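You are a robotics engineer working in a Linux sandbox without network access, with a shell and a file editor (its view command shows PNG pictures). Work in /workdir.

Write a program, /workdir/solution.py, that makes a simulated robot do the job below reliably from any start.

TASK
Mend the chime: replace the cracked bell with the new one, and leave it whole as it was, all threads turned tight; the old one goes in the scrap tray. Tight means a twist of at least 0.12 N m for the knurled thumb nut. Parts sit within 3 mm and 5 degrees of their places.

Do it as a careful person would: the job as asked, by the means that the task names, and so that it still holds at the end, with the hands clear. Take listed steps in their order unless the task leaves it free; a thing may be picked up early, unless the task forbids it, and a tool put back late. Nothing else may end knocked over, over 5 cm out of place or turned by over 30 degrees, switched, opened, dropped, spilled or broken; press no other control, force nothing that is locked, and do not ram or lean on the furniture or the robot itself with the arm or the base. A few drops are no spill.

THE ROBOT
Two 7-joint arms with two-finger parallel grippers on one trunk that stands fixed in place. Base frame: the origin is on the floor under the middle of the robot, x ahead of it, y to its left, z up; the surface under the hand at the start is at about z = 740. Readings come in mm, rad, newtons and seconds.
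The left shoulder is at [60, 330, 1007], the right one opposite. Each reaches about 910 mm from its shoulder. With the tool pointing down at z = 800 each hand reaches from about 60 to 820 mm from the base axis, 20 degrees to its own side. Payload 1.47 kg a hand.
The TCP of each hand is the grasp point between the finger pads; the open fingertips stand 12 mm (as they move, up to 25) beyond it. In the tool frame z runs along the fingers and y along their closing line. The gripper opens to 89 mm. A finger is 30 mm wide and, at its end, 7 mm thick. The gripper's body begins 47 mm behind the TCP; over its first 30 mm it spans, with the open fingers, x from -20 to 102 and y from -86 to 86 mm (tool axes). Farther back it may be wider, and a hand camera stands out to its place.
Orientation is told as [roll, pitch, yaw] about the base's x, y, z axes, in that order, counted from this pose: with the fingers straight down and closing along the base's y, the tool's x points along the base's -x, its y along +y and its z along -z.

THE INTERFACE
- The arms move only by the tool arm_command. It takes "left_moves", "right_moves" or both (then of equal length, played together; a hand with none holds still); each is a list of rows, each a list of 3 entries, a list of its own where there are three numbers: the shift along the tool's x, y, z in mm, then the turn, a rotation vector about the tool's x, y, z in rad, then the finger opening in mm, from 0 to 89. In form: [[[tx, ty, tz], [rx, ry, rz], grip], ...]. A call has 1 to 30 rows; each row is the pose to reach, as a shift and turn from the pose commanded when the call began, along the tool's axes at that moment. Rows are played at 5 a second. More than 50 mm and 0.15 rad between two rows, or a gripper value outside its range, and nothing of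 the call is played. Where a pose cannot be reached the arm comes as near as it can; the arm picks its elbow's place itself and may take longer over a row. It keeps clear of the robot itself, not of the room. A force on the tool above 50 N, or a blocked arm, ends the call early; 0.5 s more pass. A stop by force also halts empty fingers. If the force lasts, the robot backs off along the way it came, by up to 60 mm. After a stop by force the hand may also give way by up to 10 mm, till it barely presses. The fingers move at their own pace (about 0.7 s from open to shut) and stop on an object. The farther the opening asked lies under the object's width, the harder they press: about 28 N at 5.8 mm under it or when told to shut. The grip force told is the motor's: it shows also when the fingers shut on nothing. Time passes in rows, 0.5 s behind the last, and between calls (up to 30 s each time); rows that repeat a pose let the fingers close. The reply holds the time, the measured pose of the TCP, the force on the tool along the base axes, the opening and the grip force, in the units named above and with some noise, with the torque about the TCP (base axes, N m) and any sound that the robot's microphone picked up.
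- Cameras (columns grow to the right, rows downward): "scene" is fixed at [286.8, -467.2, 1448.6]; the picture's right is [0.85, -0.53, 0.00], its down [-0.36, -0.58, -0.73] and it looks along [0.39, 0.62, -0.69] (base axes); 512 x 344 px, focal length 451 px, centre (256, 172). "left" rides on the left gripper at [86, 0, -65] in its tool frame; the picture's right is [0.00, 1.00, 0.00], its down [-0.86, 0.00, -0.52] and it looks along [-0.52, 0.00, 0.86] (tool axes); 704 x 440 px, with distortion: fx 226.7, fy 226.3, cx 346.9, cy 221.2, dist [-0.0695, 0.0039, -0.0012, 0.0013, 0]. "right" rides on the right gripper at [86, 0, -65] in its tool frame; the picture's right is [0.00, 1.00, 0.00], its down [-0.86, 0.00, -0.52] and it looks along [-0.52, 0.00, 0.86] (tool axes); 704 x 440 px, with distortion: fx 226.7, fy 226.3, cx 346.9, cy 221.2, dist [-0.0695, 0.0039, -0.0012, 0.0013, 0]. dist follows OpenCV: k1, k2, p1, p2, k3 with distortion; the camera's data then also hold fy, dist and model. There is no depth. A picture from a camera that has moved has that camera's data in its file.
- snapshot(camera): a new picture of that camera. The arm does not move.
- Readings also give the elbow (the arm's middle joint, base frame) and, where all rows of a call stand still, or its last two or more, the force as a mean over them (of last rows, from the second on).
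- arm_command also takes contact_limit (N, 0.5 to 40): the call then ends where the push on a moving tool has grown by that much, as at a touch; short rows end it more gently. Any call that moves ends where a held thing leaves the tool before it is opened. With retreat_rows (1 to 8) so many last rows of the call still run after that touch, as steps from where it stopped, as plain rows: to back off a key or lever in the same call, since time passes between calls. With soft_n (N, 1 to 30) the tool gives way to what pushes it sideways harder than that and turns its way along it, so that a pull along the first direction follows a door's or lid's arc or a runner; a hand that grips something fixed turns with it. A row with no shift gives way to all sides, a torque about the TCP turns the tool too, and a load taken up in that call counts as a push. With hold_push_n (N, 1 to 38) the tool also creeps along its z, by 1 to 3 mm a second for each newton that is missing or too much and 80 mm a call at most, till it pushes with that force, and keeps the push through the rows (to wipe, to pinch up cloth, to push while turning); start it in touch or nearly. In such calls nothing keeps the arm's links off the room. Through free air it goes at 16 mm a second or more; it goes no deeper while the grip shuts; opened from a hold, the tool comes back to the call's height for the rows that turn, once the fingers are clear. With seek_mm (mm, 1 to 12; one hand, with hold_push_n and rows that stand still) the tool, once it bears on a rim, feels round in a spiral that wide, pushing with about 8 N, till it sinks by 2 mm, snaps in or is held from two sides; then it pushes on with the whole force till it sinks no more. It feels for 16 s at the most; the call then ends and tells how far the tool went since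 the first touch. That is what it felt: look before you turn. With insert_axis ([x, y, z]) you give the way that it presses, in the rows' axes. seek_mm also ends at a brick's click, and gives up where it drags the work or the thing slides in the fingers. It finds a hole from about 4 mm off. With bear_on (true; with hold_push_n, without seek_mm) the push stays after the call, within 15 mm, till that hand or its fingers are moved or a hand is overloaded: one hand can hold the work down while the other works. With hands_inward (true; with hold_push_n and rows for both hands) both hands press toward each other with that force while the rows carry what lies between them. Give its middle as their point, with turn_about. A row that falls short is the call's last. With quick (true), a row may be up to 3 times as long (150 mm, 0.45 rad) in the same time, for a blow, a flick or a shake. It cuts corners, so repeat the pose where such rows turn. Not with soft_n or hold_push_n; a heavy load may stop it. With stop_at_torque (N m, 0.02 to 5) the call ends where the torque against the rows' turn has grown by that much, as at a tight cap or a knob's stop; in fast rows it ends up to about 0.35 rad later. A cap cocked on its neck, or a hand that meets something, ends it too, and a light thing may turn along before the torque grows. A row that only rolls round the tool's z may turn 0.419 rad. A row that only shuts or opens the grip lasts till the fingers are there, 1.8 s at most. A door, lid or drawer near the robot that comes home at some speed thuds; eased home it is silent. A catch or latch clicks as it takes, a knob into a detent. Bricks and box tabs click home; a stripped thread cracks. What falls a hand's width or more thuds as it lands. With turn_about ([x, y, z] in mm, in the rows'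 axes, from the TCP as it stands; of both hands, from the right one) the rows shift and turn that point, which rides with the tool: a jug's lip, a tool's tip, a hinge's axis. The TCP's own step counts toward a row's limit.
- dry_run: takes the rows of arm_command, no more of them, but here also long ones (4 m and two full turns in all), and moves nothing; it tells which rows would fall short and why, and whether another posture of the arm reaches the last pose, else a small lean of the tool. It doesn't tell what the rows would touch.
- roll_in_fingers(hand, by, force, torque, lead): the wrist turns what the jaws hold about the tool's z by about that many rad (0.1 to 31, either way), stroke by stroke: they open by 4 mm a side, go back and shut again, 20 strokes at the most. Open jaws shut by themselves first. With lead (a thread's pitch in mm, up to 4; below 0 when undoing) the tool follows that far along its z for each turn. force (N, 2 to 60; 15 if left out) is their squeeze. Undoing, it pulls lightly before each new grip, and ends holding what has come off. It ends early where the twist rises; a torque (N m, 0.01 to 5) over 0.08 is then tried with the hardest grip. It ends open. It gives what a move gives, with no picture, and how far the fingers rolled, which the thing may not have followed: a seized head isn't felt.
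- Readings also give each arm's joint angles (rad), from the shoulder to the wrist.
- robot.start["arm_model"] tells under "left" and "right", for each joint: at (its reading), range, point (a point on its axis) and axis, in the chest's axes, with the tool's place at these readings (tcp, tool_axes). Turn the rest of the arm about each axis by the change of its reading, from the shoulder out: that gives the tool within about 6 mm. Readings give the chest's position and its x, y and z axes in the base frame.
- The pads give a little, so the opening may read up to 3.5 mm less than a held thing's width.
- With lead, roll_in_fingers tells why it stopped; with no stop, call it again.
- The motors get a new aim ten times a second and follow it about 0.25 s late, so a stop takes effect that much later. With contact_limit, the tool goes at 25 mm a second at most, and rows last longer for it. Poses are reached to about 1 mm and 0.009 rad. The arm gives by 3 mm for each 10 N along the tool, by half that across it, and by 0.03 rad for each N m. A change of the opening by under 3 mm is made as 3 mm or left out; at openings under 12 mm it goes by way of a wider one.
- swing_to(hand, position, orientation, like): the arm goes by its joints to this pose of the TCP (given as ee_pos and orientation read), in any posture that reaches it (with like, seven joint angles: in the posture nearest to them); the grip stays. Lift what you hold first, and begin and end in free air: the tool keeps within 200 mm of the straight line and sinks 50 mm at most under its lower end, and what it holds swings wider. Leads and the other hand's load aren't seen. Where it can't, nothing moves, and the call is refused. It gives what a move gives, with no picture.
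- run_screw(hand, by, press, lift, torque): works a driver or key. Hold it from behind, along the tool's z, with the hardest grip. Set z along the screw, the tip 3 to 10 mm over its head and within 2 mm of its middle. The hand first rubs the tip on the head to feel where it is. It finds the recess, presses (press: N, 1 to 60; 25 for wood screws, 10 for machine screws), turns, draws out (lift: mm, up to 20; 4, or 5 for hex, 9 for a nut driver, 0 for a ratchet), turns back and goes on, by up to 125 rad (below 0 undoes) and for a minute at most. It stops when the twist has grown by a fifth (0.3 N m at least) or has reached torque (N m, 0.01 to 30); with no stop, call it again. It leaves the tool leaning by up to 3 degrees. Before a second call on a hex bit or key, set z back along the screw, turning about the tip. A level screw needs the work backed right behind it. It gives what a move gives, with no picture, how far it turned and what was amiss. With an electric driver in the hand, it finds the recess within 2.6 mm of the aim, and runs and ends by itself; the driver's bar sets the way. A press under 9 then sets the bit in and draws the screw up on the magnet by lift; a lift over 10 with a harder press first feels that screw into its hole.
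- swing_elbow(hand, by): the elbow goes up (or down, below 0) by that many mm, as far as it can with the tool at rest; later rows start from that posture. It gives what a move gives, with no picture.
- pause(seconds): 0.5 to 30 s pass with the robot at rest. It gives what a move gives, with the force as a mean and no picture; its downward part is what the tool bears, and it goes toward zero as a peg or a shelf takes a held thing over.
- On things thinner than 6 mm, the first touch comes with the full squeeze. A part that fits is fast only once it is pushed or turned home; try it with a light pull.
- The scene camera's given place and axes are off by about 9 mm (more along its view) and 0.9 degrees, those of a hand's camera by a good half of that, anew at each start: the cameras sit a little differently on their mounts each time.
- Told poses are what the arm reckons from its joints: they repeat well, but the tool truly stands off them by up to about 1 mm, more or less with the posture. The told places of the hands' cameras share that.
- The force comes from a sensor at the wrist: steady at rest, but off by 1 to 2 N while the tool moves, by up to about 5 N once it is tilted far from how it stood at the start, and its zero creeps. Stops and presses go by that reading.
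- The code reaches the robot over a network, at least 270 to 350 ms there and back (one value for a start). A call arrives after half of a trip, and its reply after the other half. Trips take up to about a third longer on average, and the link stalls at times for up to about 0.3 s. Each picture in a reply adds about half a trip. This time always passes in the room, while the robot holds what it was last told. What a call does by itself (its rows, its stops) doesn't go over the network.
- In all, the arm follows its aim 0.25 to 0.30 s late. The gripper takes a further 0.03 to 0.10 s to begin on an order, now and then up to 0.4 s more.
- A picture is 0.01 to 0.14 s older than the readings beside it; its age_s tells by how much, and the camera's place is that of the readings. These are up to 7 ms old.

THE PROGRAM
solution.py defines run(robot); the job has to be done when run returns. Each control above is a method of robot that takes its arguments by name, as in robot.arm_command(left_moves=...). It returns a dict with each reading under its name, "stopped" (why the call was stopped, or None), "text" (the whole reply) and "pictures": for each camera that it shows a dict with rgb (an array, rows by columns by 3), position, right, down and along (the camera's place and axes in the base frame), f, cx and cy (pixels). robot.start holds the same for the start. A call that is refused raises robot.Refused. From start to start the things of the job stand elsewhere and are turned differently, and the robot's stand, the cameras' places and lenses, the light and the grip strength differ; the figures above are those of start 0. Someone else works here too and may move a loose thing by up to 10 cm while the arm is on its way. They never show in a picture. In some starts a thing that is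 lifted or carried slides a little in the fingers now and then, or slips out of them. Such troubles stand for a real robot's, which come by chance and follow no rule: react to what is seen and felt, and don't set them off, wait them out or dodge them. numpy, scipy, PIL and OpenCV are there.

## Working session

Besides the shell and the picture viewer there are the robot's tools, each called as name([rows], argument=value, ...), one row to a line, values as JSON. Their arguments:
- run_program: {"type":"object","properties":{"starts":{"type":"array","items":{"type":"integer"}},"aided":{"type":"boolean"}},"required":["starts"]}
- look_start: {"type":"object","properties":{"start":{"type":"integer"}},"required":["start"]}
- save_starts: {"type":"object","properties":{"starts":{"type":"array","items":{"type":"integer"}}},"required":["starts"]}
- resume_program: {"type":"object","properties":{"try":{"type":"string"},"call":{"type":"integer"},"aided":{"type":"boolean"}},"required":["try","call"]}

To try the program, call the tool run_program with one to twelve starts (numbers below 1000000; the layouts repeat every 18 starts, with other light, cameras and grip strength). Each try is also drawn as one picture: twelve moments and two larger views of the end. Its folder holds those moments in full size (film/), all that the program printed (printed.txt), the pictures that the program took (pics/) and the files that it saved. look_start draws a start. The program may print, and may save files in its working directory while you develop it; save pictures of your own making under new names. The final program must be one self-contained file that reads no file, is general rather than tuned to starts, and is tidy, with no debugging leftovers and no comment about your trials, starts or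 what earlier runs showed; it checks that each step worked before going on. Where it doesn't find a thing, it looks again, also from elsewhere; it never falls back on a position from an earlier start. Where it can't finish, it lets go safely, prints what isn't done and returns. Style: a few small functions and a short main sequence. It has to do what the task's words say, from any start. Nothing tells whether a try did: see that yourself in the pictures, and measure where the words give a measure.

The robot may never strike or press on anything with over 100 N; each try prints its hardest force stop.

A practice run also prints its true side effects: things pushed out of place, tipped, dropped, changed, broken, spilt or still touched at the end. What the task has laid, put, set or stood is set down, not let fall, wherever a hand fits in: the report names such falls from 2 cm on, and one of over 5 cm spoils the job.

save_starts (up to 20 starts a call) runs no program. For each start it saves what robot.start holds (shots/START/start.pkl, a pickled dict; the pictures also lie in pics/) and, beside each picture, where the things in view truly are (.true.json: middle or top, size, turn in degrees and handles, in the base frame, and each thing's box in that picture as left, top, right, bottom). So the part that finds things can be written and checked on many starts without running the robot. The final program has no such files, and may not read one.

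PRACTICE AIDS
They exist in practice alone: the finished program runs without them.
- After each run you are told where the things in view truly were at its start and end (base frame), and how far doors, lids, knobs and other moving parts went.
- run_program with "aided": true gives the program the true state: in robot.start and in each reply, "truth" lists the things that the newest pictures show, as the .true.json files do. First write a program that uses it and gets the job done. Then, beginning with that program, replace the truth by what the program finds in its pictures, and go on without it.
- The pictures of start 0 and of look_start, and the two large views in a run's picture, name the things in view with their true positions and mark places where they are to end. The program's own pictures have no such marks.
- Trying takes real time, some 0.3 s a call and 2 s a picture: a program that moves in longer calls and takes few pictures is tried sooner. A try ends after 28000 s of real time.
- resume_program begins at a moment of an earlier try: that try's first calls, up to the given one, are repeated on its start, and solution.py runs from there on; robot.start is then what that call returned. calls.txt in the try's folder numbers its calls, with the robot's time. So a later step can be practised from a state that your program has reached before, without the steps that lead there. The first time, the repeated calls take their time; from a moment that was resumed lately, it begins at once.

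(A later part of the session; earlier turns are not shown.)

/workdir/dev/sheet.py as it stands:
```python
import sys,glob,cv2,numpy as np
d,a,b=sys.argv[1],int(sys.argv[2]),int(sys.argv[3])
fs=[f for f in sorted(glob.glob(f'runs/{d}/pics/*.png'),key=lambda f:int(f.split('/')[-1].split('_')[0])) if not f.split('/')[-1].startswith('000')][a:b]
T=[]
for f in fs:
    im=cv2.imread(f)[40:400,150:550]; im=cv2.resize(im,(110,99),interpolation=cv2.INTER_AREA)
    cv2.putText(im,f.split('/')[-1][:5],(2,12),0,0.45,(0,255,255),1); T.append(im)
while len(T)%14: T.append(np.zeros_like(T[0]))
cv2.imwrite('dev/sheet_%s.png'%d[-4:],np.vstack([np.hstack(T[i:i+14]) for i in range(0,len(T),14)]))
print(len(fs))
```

run_program(starts=[3002,3003,3004,3005,3006,3007,3008,3009,3010,3011,3012,3013])

```text
start 3002: the program ran to its end; ended at 1376 s after 626 calls; force stops 0; side effects: none; picture: runs/054_start3002/film.png
truly, at the start (base frame, mm): largest bell middle [620.0, 40.0, 773.0], turned -90.0 degrees; second largest bell middle [620.0, 40.0, 797.0], turned -90.0 degrees; middle bell middle [620.0, 40.0, 821.0], turned -90.0 degrees; new bell middle [553.0, -87.0, 751.0], turned -14.0 degrees; smallest bell middle [620.0, 40.0, 869.0], turned -90.0 degrees; red fibre collet middle [620.0, 40.0, 883.0], turned -90.0 degrees; knurled thumb nut middle [620.0, 40.0, 893.0], turned -90.0 degrees; cracked bell middle [620.0, 40.0, 845.0], turned -90.0 degrees; scrap top [680.0, 260.0, 744.0], turned -90.0 degrees; fly arbor middle [493.0, -348.0, 777.0], turned -90.0 degrees; warning wheel middle [493.0, -418.0, 777.0], turned -90.0 degrees; pin wheel middle [555.0, -383.0, 777.0], turned -90.0 degrees
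truly, at the end (base frame, mm): largest bell middle [620.0, 40.0, 773.0], turned -90.0 degrees; second largest bell middle [620.0, 40.0, 797.0], turned -90.0 degrees; middle bell middle [620.0, 40.0, 821.0], turned -90.0 degrees; new bell middle [505.0, -35.0, 751.0], turned 40.0 degrees; boxwood spacer middle [620.0, 40.0, 866.0], turned -90.0 degrees; smallest bell middle [569.0, 58.0, 765.0], turned -92.0 degrees; red fibre collet middle [520.0, 213.0, 744.0], turned -76.0 degrees; knurled thumb nut middle [554.0, 269.0, 746.0], turned 128.0 degrees; cracked bell middle [620.0, 40.0, 845.0], turned -90.0 degrees; scrap top [680.0, 260.0, 744.0], turned -90.0 degrees; scrap tray middle [680.0, 260.0, 752.0], turned -90.0 degrees; fly arbor middle [493.0, -348.0, 777.0], turned -90.0 degrees; bell stand middle [620.0, 40.0, 820.0], turned -90.0 degrees; warning wheel middle [493.0, -418.0, 777.0], turned -90.0 degrees; pin wheel middle [555.0, -383.0, 777.0], turned -90.0 degrees
Gave up: the fingers missed the smallest bell. Not done: take off the smallest bell, take off the spacer, scrap the cracked bell, put on the new bell, put on the spacer, put on the smallest bell, put on the collet, put on the thumb nut

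start 3003: the program ran to its end; ended at 1014 s after 385 calls; force stops 0; side effects: none; picture: runs/054_start3003/film.png
truly, at the start (base frame, mm): largest bell middle [620.0, 40.0, 773.0], turned -90.0 degrees; second largest bell middle [620.0, 40.0, 797.0], turned -90.0 degrees; middle bell middle [620.0, 40.0, 821.0], turned -90.0 degrees; new bell middle [462.0, -96.0, 751.0], turned -26.0 degrees; smallest bell middle [620.0, 40.0, 869.0], turned -90.0 degrees; red fibre collet middle [620.0, 40.0, 883.0], turned -90.0 degrees; knurled thumb nut middle [620.0, 40.0, 893.0], turned -90.0 degrees; cracked bell middle [620.0, 40.0, 845.0], turned -90.0 degrees; scrap top [680.0, 260.0, 744.0], turned -90.0 degrees; fly arbor middle [493.0, -348.0, 777.0], turned -90.0 degrees
truly, at the end (base frame, mm): largest bell middle [620.0, 40.0, 773.0], turned -90.0 degrees; second largest bell middle [620.0, 40.0, 797.0], turned -90.0 degrees; middle bell middle [620.0, 40.0, 821.0], turned -90.0 degrees; new bell middle [620.0, 40.0, 845.0], turned -7.0 degrees; smallest bell middle [620.0, 40.0, 869.0], turned -72.0 degrees; red fibre collet middle [620.0, 40.0, 882.0], turned 2.0 degrees; knurled thumb nut middle [620.0, 40.0, 893.0], turned -16.0 degrees; cracked bell middle [683.0, 262.0, 755.0], turned -69.0 degrees; scrap top [680.0, 260.0, 744.0], turned -90.0 degrees; scrap tray middle [680.0, 260.0, 752.0], turned -90.0 degrees; bell stand middle [620.0, 40.0, 820.0], turned -90.0 degrees; fly arbor middle [493.0, -348.0, 777.0], turned -90.0 degrees

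start 3004: the program ran to its end; ended at 1020 s after 415 calls; force stops 0; side effects: none; picture: runs/054_start3004/film.png
truly, at the start (base frame, mm): largest bell middle [720.0, 90.0, 773.0], turned -90.0 degrees; second largest bell middle [720.0, 90.0, 797.0], turned -90.0 degrees; middle bell middle [720.0, 90.0, 821.0], turned -90.0 degrees; new bell middle [621.0, -126.0, 751.0], turned 3.0 degrees; smallest bell middle [720.0, 90.0, 869.0], turned -90.0 degrees; red fibre collet middle [720.0, 90.0, 883.0], turned -90.0 degrees; knurled thumb nut middle [720.0, 90.0, 893.0], turned -90.0 degrees; cracked bell middle [720.0, 90.0, 845.0], turned -90.0 degrees; scrap top [780.0, 310.0, 744.0], turned -90.0 degrees; fly arbor middle [593.0, -298.0, 777.0], turned -90.0 degrees
truly, at the end (base frame, mm): largest bell middle [720.0, 90.0, 773.0], turned -90.0 degrees; second largest bell middle [720.0, 90.0, 797.0], turned -90.0 degrees; middle bell middle [720.0, 90.0, 821.0], turned -90.0 degrees; new bell middle [720.0, 90.0, 845.0], turned 24.0 degrees; smallest bell middle [720.0, 90.0, 869.0], turned -91.0 degrees; red fibre collet middle [720.0, 90.0, 882.0], turned -115.0 degrees; knurled thumb nut middle [720.0, 90.0, 893.0], turned -18.0 degrees; cracked bell middle [782.0, 313.0, 755.0], turned -71.0 degrees; scrap top [780.0, 310.0, 744.0], turned -90.0 degrees; scrap tray middle [780.0, 310.0, 752.0], turned -90.0 degrees; bell stand middle [720.0, 90.0, 820.0], turned -90.0 degrees; fly arbor middle [593.0, -298.0, 777.0], turned -90.0 degrees

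start 3005: the program ran to its end; ended at 1195 s after 482 calls; force stops 0; side effects: none; picture: runs/054_start3005/film.png
truly, at the start (base frame, mm): largest bell middle [620.0, 40.0, 773.0], turned -90.0 degrees; second largest bell middle [620.0, 40.0, 797.0], turned -90.0 degrees; middle bell middle [620.0, 40.0, 821.0], turned -90.0 degrees; new bell middle [589.0, -210.0, 751.0], turned 152.0 degrees; smallest bell middle [620.0, 40.0, 869.0], turned -90.0 degrees; red fibre collet middle [620.0, 40.0, 883.0], turned -90.0 degrees; knurled thumb nut middle [620.0, 40.0, 893.0], turned -90.0 degrees; cracked bell middle [620.0, 40.0, 845.0], turned -90.0 degrees; scrap top [680.0, 260.0, 744.0], turned -90.0 degrees; bell stand middle [620.0, 40.0, 820.0], turned -90.0 degrees; fly arbor middle [493.0, -348.0, 777.0], turned -90.0 degrees; scrap tray middle [680.0, 260.0, 752.0], turned -90.0 degrees; warning wheel middle [493.0, -418.0, 777.0], turned -90.0 degrees
truly, at the end (base frame, mm): largest bell middle [620.0, 40.0, 773.0], turned -90.0 degrees; second largest bell middle [620.0, 40.0, 797.0], turned -90.0 degrees; middle bell middle [620.0, 40.0, 821.0], turned -90.0 degrees; new bell middle [620.0, 40.0, 845.0], turned 120.0 degrees; smallest bell middle [620.0, 40.0, 869.0], turned -90.0 degrees; red fibre collet middle [620.0, 40.0, 882.0], turned -90.0 degrees; knurled thumb nut middle [620.0, 40.0, 893.0], turned -28.0 degrees; cracked bell middle [683.0, 260.0, 755.0], turned -64.0 degrees; scrap top [680.0, 260.0, 744.0], turned -90.0 degrees; scrap tray middle [680.0, 260.0, 752.0], turned -90.0 degrees; bell stand middle [620.0, 40.0, 820.0], turned -90.0 degrees; fly arbor middle [493.0, -348.0, 777.0], turned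 -90.0 degrees; warning wheel middle [493.0, -418.0, 777.0], turned -90.0 degrees

start 3006: the program ran to its end; ended at 912 s after 331 calls; force stops 0; side effects: none; picture: runs/054_start3006/film.png
truly, at the start (base frame, mm): largest bell middle [620.0, 40.0, 773.0], turned -90.0 degrees; second largest bell middle [620.0, 40.0, 797.0], turned -90.0 degrees; middle bell middle [620.0, 40.0, 821.0], turned -90.0 degrees; new bell middle [571.0, -157.0, 751.0], turned -23.0 degrees; smallest bell middle [620.0, 40.0, 869.0], turned -90.0 degrees; knurled thumb nut middle [620.0, 40.0, 893.0], turned -90.0 degrees; cracked bell middle [620.0, 40.0, 845.0], turned -90.0 degrees; scrap top [680.0, 260.0, 744.0], turned -90.0 degrees; fly arbor middle [493.0, -348.0, 777.0], turned -90.0 degrees; scrap tray middle [680.0, 260.0, 752.0], turned -90.0 degrees; bell stand middle [620.0, 40.0, 820.0], turned -90.0 degrees
truly, at the end (base frame, mm): largest bell middle [620.0, 40.0, 773.0], turned -90.0 degrees; second largest bell middle [620.0, 40.0, 797.0], turned -90.0 degrees; middle bell middle [620.0, 40.0, 821.0], turned -90.0 degrees; new bell middle [620.0, 40.0, 845.0], turned -8.0 degrees; smallest bell middle [620.0, 40.0, 869.0], turned -90.0 degrees; red fibre collet middle [620.0, 40.0, 882.0], turned -90.0 degrees; knurled thumb nut middle [620.0, 40.0, 893.0], turned -13.0 degrees; cracked bell middle [682.0, 261.0, 755.0], turned -68.0 degrees; scrap top [680.0, 260.0, 744.0], turned -90.0 degrees; scrap tray middle [680.0, 260.0, 752.0], turned -90.0 degrees; bell stand middle [620.0, 40.0, 820.0], turned -90.0 degrees; fly arbor middle [493.0, -348.0, 777.0], turned -90.0 degrees

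start 3007: the program ran to its end; ended at 1043 s after 401 calls; force stops 0; side effects: none; picture: runs/054_start3007/film.png
truly, at the start (base frame, mm): largest bell middle [670.0, -10.0, 773.0], turned -90.0 degrees; second largest bell middle [670.0, -10.0, 797.0], turned -90.0 degrees; middle bell middle [670.0, -10.0, 821.0], turned -90.0 degrees; new bell middle [637.0, -152.0, 751.0], turned 98.0 degrees; smallest bell middle [670.0, -10.0, 869.0], turned -90.0 degrees; knurled thumb nut middle [670.0, -10.0, 893.0], turned -90.0 degrees; cracked bell middle [670.0, -10.0, 845.0], turned -90.0 degrees; scrap top [730.0, 210.0, 744.0], turned -90.0 degrees
truly, at the end (base frame, mm): largest bell middle [670.0, -10.0, 773.0], turned -90.0 degrees; second largest bell middle [670.0, -10.0, 797.0], turned -90.0 degrees; middle bell middle [670.0, -10.0, 821.0], turned -90.0 degrees; new bell middle [670.0, -11.0, 845.0], turned -17.0 degrees; smallest bell middle [670.0, -10.0, 869.0], turned -89.0 degrees; red fibre collet middle [670.0, -10.0, 882.0], turned -90.0 degrees; knurled thumb nut middle [670.0, -10.0, 893.0], turned -24.0 degrees; cracked bell middle [733.0, 210.0, 755.0], turned -70.0 degrees; scrap top [730.0, 210.0, 744.0], turned -90.0 degrees; scrap tray middle [730.0, 210.0, 752.0], turned -90.0 degrees; bell stand middle [670.0, -10.0, 820.0], turned -90.0 degrees

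start 3008: the program ran to its end; ended at 1108 s after 455 calls; force stops 0; side effects: none; picture: runs/054_start3008/film.png
truly, at the start (base frame, mm): largest bell middle [620.0, 40.0, 773.0], turned -90.0 degrees; second largest bell middle [620.0, 40.0, 797.0], turned -90.0 degrees; middle bell middle [620.0, 40.0, 821.0], turned -90.0 degrees; new bell middle [494.0, 21.0, 751.0], turned 68.0 degrees; smallest bell middle [620.0, 40.0, 869.0], turned -90.0 degrees; red fibre collet middle [620.0, 40.0, 883.0], turned -90.0 degrees; knurled thumb nut middle [620.0, 40.0, 893.0], turned -90.0 degrees; cracked bell middle [620.0, 40.0, 845.0], turned -90.0 degrees; scrap top [680.0, 260.0, 744.0], turned -90.0 degrees; scrap tray middle [680.0, 260.0, 752.0], turned -90.0 degrees; bell stand middle [620.0, 40.0, 820.0], turned -90.0 degrees; fly arbor middle [493.0, -348.0, 777.0], turned -90.0 degrees
truly, at the end (base frame, mm): largest bell middle [620.0, 40.0, 773.0], turned -90.0 degrees; second largest bell middle [620.0, 40.0, 797.0], turned -90.0 degrees; middle bell middle [620.0, 40.0, 821.0], turned -90.0 degrees; new bell middle [620.0, 40.0, 845.0], turned 73.0 degrees; smallest bell middle [620.0, 40.0, 869.0], turned -90.0 degrees; red fibre collet middle [620.0, 40.0, 882.0], turned -90.0 degrees; knurled thumb nut middle [620.0, 40.0, 893.0], turned 172.0 degrees; cracked bell middle [683.0, 262.0, 755.0], turned -69.0 degrees; scrap top [680.0, 260.0, 744.0], turned -90.0 degrees; scrap tray middle [680.0, 260.0, 752.0], turned -90.0 degrees; bell stand middle [620.0, 40.0, 820.0], turned -90.0 degrees

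start 3009: the program ran to its end; ended at 1018 s after 410 calls; force stops 0; side effects: none; picture: runs/054_start3009/film.png
truly, at the start (base frame, mm): largest bell middle [670.0, -10.0, 773.0], turned -90.0 degrees; second largest bell middle [670.0, -10.0, 797.0], turned -90.0 degrees; middle bell middle [670.0, -10.0, 821.0], turned -90.0 degrees; new bell middle [584.0, -142.0, 751.0], turned -175.0 degrees; smallest bell middle [670.0, -10.0, 869.0], turned -90.0 degrees; knurled thumb nut middle [670.0, -10.0, 893.0], turned -90.0 degrees; cracked bell middle [670.0, -10.0, 845.0], turned -90.0 degrees; scrap top [730.0, 210.0, 744.0], turned -90.0 degrees
truly, at the end (base frame, mm): largest bell middle [670.0, -10.0, 773.0], turned -90.0 degrees; second largest bell middle [670.0, -10.0, 797.0], turned -90.0 degrees; middle bell middle [670.0, -10.0, 821.0], turned -90.0 degrees; new bell middle [670.0, -10.0, 845.0], turned -163.0 degrees; smallest bell middle [670.0, -10.0, 869.0], turned -90.0 degrees; red fibre collet middle [670.0, -10.0, 882.0], turned -89.0 degrees; knurled thumb nut middle [670.0, -10.0, 893.0], turned -53.0 degrees; cracked bell middle [733.0, 211.0, 755.0], turned -71.0 degrees; scrap top [730.0, 210.0, 744.0], turned -90.0 degrees; scrap tray middle [730.0, 210.0, 752.0], turned -90.0 degrees; bell stand middle [670.0, -10.0, 820.0], turned -90.0 degrees

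start 3010: the program ran to its end; ended at 936 s after 365 calls; force stops 0; side effects: none; picture: runs/054_start3010/film.png
truly, at the start (base frame, mm): largest bell middle [620.0, 40.0, 773.0], turned -90.0 degrees; second largest bell middle [620.0, 40.0, 797.0], turned -90.0 degrees; middle bell middle [620.0, 40.0, 821.0], turned -90.0 degrees; new bell middle [466.0, -32.0, 751.0], turned 38.0 degrees; smallest bell middle [620.0, 40.0, 869.0], turned -90.0 degrees; red fibre collet middle [620.0, 40.0, 883.0], turned -90.0 degrees; knurled thumb nut middle [620.0, 40.0, 893.0], turned -90.0 degrees; cracked bell middle [620.0, 40.0, 845.0], turned -90.0 degrees; scrap top [680.0, 260.0, 744.0], turned -90.0 degrees; fly arbor middle [493.0, -348.0, 777.0], turned -90.0 degrees; bell stand middle [620.0, 40.0, 820.0], turned -90.0 degrees; pin wheel middle [555.0, -383.0, 777.0], turned -90.0 degrees; warning wheel middle [493.0, -418.0, 777.0], turned -90.0 degrees
truly, at the end (base frame, mm): largest bell middle [620.0, 40.0, 773.0], turned -90.0 degrees; second largest bell middle [620.0, 40.0, 797.0], turned -90.0 degrees; middle bell middle [620.0, 40.0, 821.0], turned -90.0 degrees; new bell middle [620.0, 40.0, 845.0], turned 52.0 degrees; smallest bell middle [619.0, 40.0, 869.0], turned -75.0 degrees; red fibre collet middle [620.0, 40.0, 882.0], turned -92.0 degrees; knurled thumb nut middle [620.0, 40.0, 893.0], turned -17.0 degrees; cracked bell middle [683.0, 262.0, 755.0], turned -69.0 degrees; scrap top [680.0, 260.0, 744.0], turned -90.0 degrees; scrap tray middle [680.0, 260.0, 752.0], turned -90.0 degrees; bell stand middle [620.0, 40.0, 820.0], turned -90.0 degrees; fly arbor middle [493.0, -348.0, 777.0], turned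 -90.0 degrees; pin wheel middle [555.0, -383.0, 777.0], turned -90.0 degrees; warning wheel middle [493.0, -418.0, 777.0], turned -90.0 degrees

start 3011: the program ran to its end; ended at 979 s after 385 calls; force stops 0; side effects: none; picture: runs/054_start3011/film.png
truly, at the start (base frame, mm): largest bell middle [620.0, 40.0, 773.0], turned -90.0 degrees; second largest bell middle [620.0, 40.0, 797.0], turned -90.0 degrees; middle bell middle [620.0, 40.0, 821.0], turned -90.0 degrees; new bell middle [594.0, -194.0, 751.0], turned 29.0 degrees; smallest bell middle [620.0, 40.0, 869.0], turned -90.0 degrees; red fibre collet middle [620.0, 40.0, 883.0], turned -90.0 degrees; knurled thumb nut middle [620.0, 40.0, 893.0], turned -90.0 degrees; cracked bell middle [620.0, 40.0, 845.0], turned -90.0 degrees; scrap top [680.0, 260.0, 744.0], turned -90.0 degrees; fly arbor middle [493.0, -348.0, 777.0], turned -90.0 degrees; bell stand middle [620.0, 40.0, 820.0], turned -90.0 degrees; pin wheel middle [555.0, -383.0, 777.0], turned -90.0 degrees; warning wheel middle [493.0, -418.0, 777.0], turned -90.0 degrees
truly, at the end (base frame, mm): largest bell middle [620.0, 40.0, 773.0], turned -90.0 degrees; second largest bell middle [620.0, 40.0, 797.0], turned -90.0 degrees; middle bell middle [620.0, 40.0, 821.0], turned -90.0 degrees; new bell middle [620.0, 40.0, 845.0], turned 60.0 degrees; smallest bell middle [620.0, 40.0, 869.0], turned -90.0 degrees; red fibre collet middle [620.0, 40.0, 882.0], turned -90.0 degrees; knurled thumb nut middle [620.0, 40.0, 893.0], turned -15.0 degrees; cracked bell middle [683.0, 262.0, 755.0], turned -69.0 degrees; scrap top [680.0, 260.0, 744.0], turned -90.0 degrees; scrap tray middle [680.0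, 260.0, 752.0], turned -90.0 degrees; fly arbor middle [493.0, -348.0, 777.0], turned -90.0 degrees; bell stand middle [620.0, 40.0, 820.0], turned -90.0 degrees; pin wheel middle [555.0, -383.0, 777.0], turned -90.0 degrees; warning wheel middle [493.0, -418.0, 777.0], turned -90.0 degrees

start 3012: the program ran to its end; ended at 986 s after 391 calls; force stops 0; side effects: none; picture: runs/054_start3012/film.png
truly, at the start (base frame, mm): largest bell middle [620.0, 40.0, 773.0], turned -90.0 degrees; second largest bell middle [620.0, 40.0, 797.0], turned -90.0 degrees; middle bell middle [620.0, 40.0, 821.0], turned -90.0 degrees; new bell middle [656.0, -148.0, 751.0], turned -47.0 degrees; smallest bell middle [620.0, 40.0, 869.0], turned -90.0 degrees; knurled thumb nut middle [620.0, 40.0, 893.0], turned -90.0 degrees; cracked bell middle [620.0, 40.0, 845.0], turned -90.0 degrees; scrap top [680.0, 260.0, 744.0], turned -90.0 degrees; fly arbor middle [493.0, -348.0, 777.0], turned -90.0 degrees; warning wheel middle [493.0, -418.0, 777.0], turned -90.0 degrees; pin wheel middle [555.0, -383.0, 777.0], turned -90.0 degrees; bell stand middle [620.0, 40.0, 820.0], turned -90.0 degrees
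truly, at the end (base frame, mm): largest bell middle [620.0, 40.0, 773.0], turned -90.0 degrees; second largest bell middle [620.0, 40.0, 797.0], turned -90.0 degrees; middle bell middle [620.0, 40.0, 821.0], turned -90.0 degrees; new bell middle [620.0, 40.0, 845.0], turned -18.0 degrees; smallest bell middle [620.0, 40.0, 869.0], turned -90.0 degrees; red fibre collet middle [620.0, 40.0, 882.0], turned -89.0 degrees; knurled thumb nut middle [620.0, 40.0, 893.0], turned -33.0 degrees; cracked bell middle [683.0, 262.0, 755.0], turned -68.0 degrees; scrap top [680.0, 260.0, 744.0], turned -90.0 degrees; scrap tray middle [680.0, 260.0, 752.0], turned -90.0 degrees; fly arbor middle [493.0, -348.0, 777.0], turned -90.0 degrees; bell stand middle [620.0, 40.0, 820.0], turned -90.0 degrees; warning wheel middle [493.0, -418.0, 777.0], turned -90.0 degrees; pin wheel middle [555.0, -383.0, 777.0], turned -90.0 degrees

start 3013: the program ran to its end; ended at 961 s after 381 calls; force stops 0; side effects: none; picture: runs/054_start3013/film.png
truly, at the start (base frame, mm): largest bell middle [620.0, 40.0, 773.0], turned -90.0 degrees; second largest bell middle [620.0, 40.0, 797.0], turned -90.0 degrees; middle bell middle [620.0, 40.0, 821.0], turned -90.0 degrees; new bell middle [664.0, -154.0, 751.0], turned 123.0 degrees; smallest bell middle [620.0, 40.0, 869.0], turned -90.0 degrees; red fibre collet middle [620.0, 40.0, 883.0], turned -90.0 degrees; knurled thumb nut middle [620.0, 40.0, 893.0], turned -90.0 degrees; cracked bell middle [620.0, 40.0, 845.0], turned -90.0 degrees; scrap top [680.0, 260.0, 744.0], turned -90.0 degrees; bell stand middle [620.0, 40.0, 820.0], turned -90.0 degrees; scrap tray middle [680.0, 260.0, 752.0], turned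 -90.0 degrees; fly arbor middle [493.0, -348.0, 777.0], turned -90.0 degrees
truly, at the end (base frame, mm): largest bell middle [620.0, 40.0, 773.0], turned -90.0 degrees; second largest bell middle [620.0, 40.0, 797.0], turned -90.0 degrees; middle bell middle [620.0, 40.0, 821.0], turned -90.0 degrees; new bell middle [620.0, 40.0, 845.0], turned 152.0 degrees; smallest bell middle [620.0, 40.0, 869.0], turned -90.0 degrees; red fibre collet middle [620.0, 40.0, 882.0], turned -90.0 degrees; knurled thumb nut middle [620.0, 40.0, 893.0], turned -14.0 degrees; cracked bell middle [683.0, 262.0, 755.0], turned -69.0 degrees; scrap top [680.0, 260.0, 744.0], turned -90.0 degrees; scrap tray middle [680.0, 260.0, 752.0], turned -90.0 degrees; bell stand middle [620.0, 40.0, 820.0], turned -90.0 degrees; fly arbor middle [493.0, -348.0, 777.0], turned -90.0 degrees
```

```bash
cd /workdir; python dev/sheet.py 054_start3002 14 84; ls runs/054_start3002/film | tail -3; cat dev/ends.py
```

```text
70
09_937s.png
10_1162s.png
11_1376s.png
import sys,glob,cv2,numpy as np
T=[]
for d in sorted(glob.glob(f'runs/{sys.argv[1]}_start*')):
    im=cv2.imread(sorted(glob.glob(d+'/film/*.png'))[-1]); h,w=im.shape[:2]
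    im=cv2.resize(im[int(h*.2):int(h*.95),int(w*.15):int(w*.75)],(360,300),interpolation=cv2.INTER_CUBIC)
    cv2.putText(im,d.split('start')[1],(2,16),0,0.6,(0,255,255),2); T.append(im)
while len(T)%4: T.append(np.zeros_like(T[0]))
cv2.imwrite('dev/ends.png',np.vstack([np.hstack(T[i:i+4]) for i in range(0,len(T),4)]))
```

View /workdir/dev/sheet_3002.png

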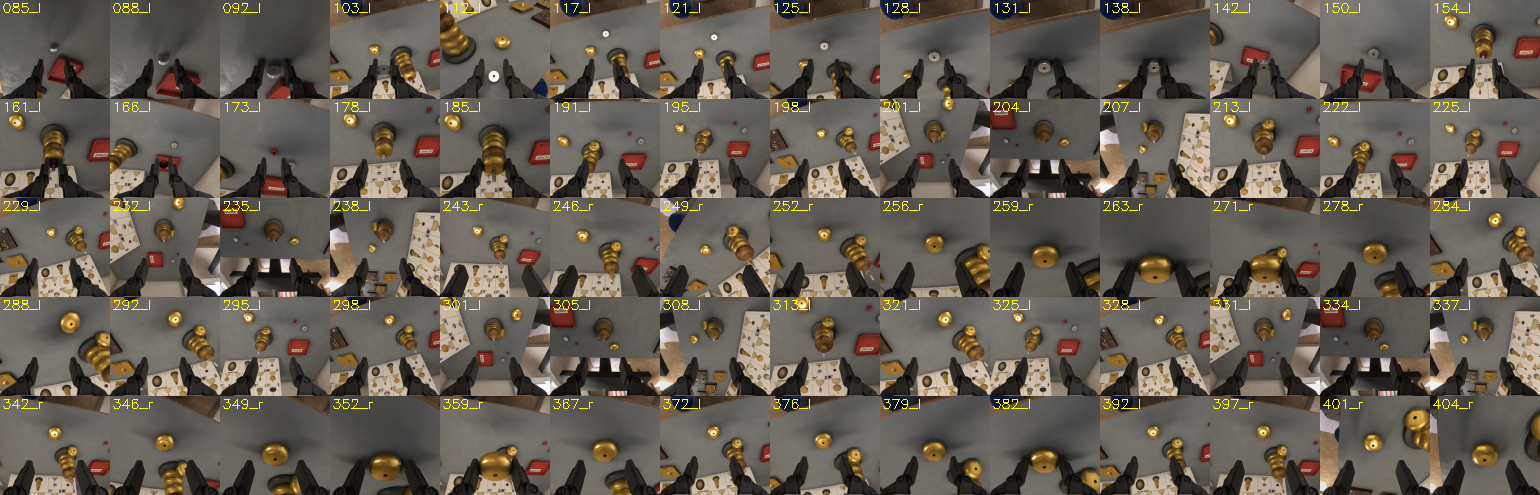

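```bash
cd /workdir; python - <<'E'
import cv2,glob,numpy as np
T=[]
for n,(x,y) in (('213_left',(350,150)),('235_left',(350,170)),('401_right',(450,130)),('238_left',(350,160))):
    im=cv2.imread(f'runs/054_start3002/pics/{n}.png'); T.append(cv2.resize(im[max(y-80,0):y+80,x-80:x+80],(360,360),interpolation=cv2.INTER_CUBIC))
cv2.imwrite('dev/z.png',np.hstack(T))
E
grep -c . runs/054_start3002/calls.txt; grep snapshot runs/054_start3002/calls.txt | sed -n 30,36p | tr '\n' ';'
```

```text
626
144 447.7 s snapshot;151 460.5 s snapshot;155 467.5 s snapshot;162 478.5 s snapshot;168 488.3 s snapshot;171 492.2 s snapshot;174 496.9 s snapshot;
```

View /workdir/dev/z.png

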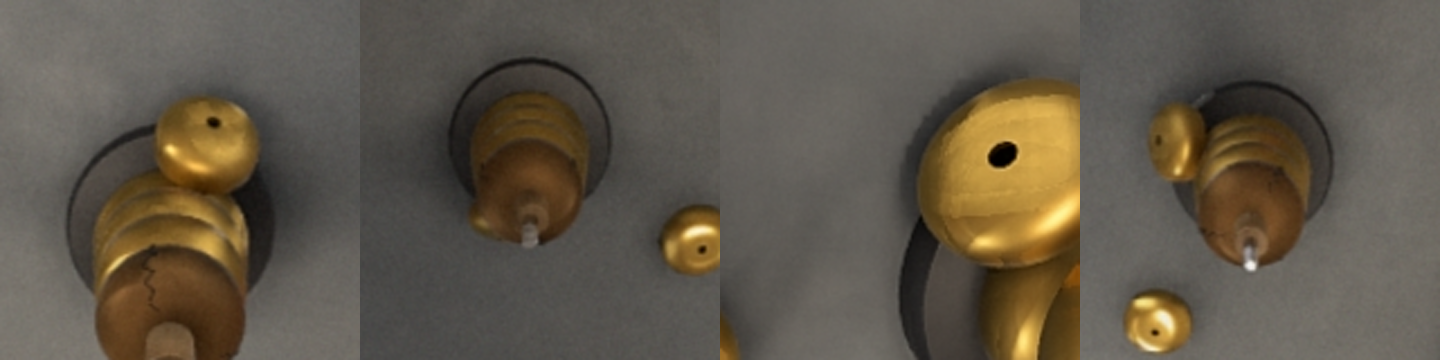

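```bash
cd /workdir && cmp solution.py dev/final_v4.py && echo same && wc -l solution.py && python dev/ends.py 054 && ls dev/ends.png && ls -d */054* tries/054* 2>/dev/null | head -20
```

```text
same
890 solution.py
dev/ends.png
runs/054_start3002
runs/054_start3003
runs/054_start3004
runs/054_start3005
runs/054_start3006
runs/054_start3007
runs/054_start3008
runs/054_start3009
runs/054_start3010
runs/054_start3011
runs/054_start3012
runs/054_start3013
```

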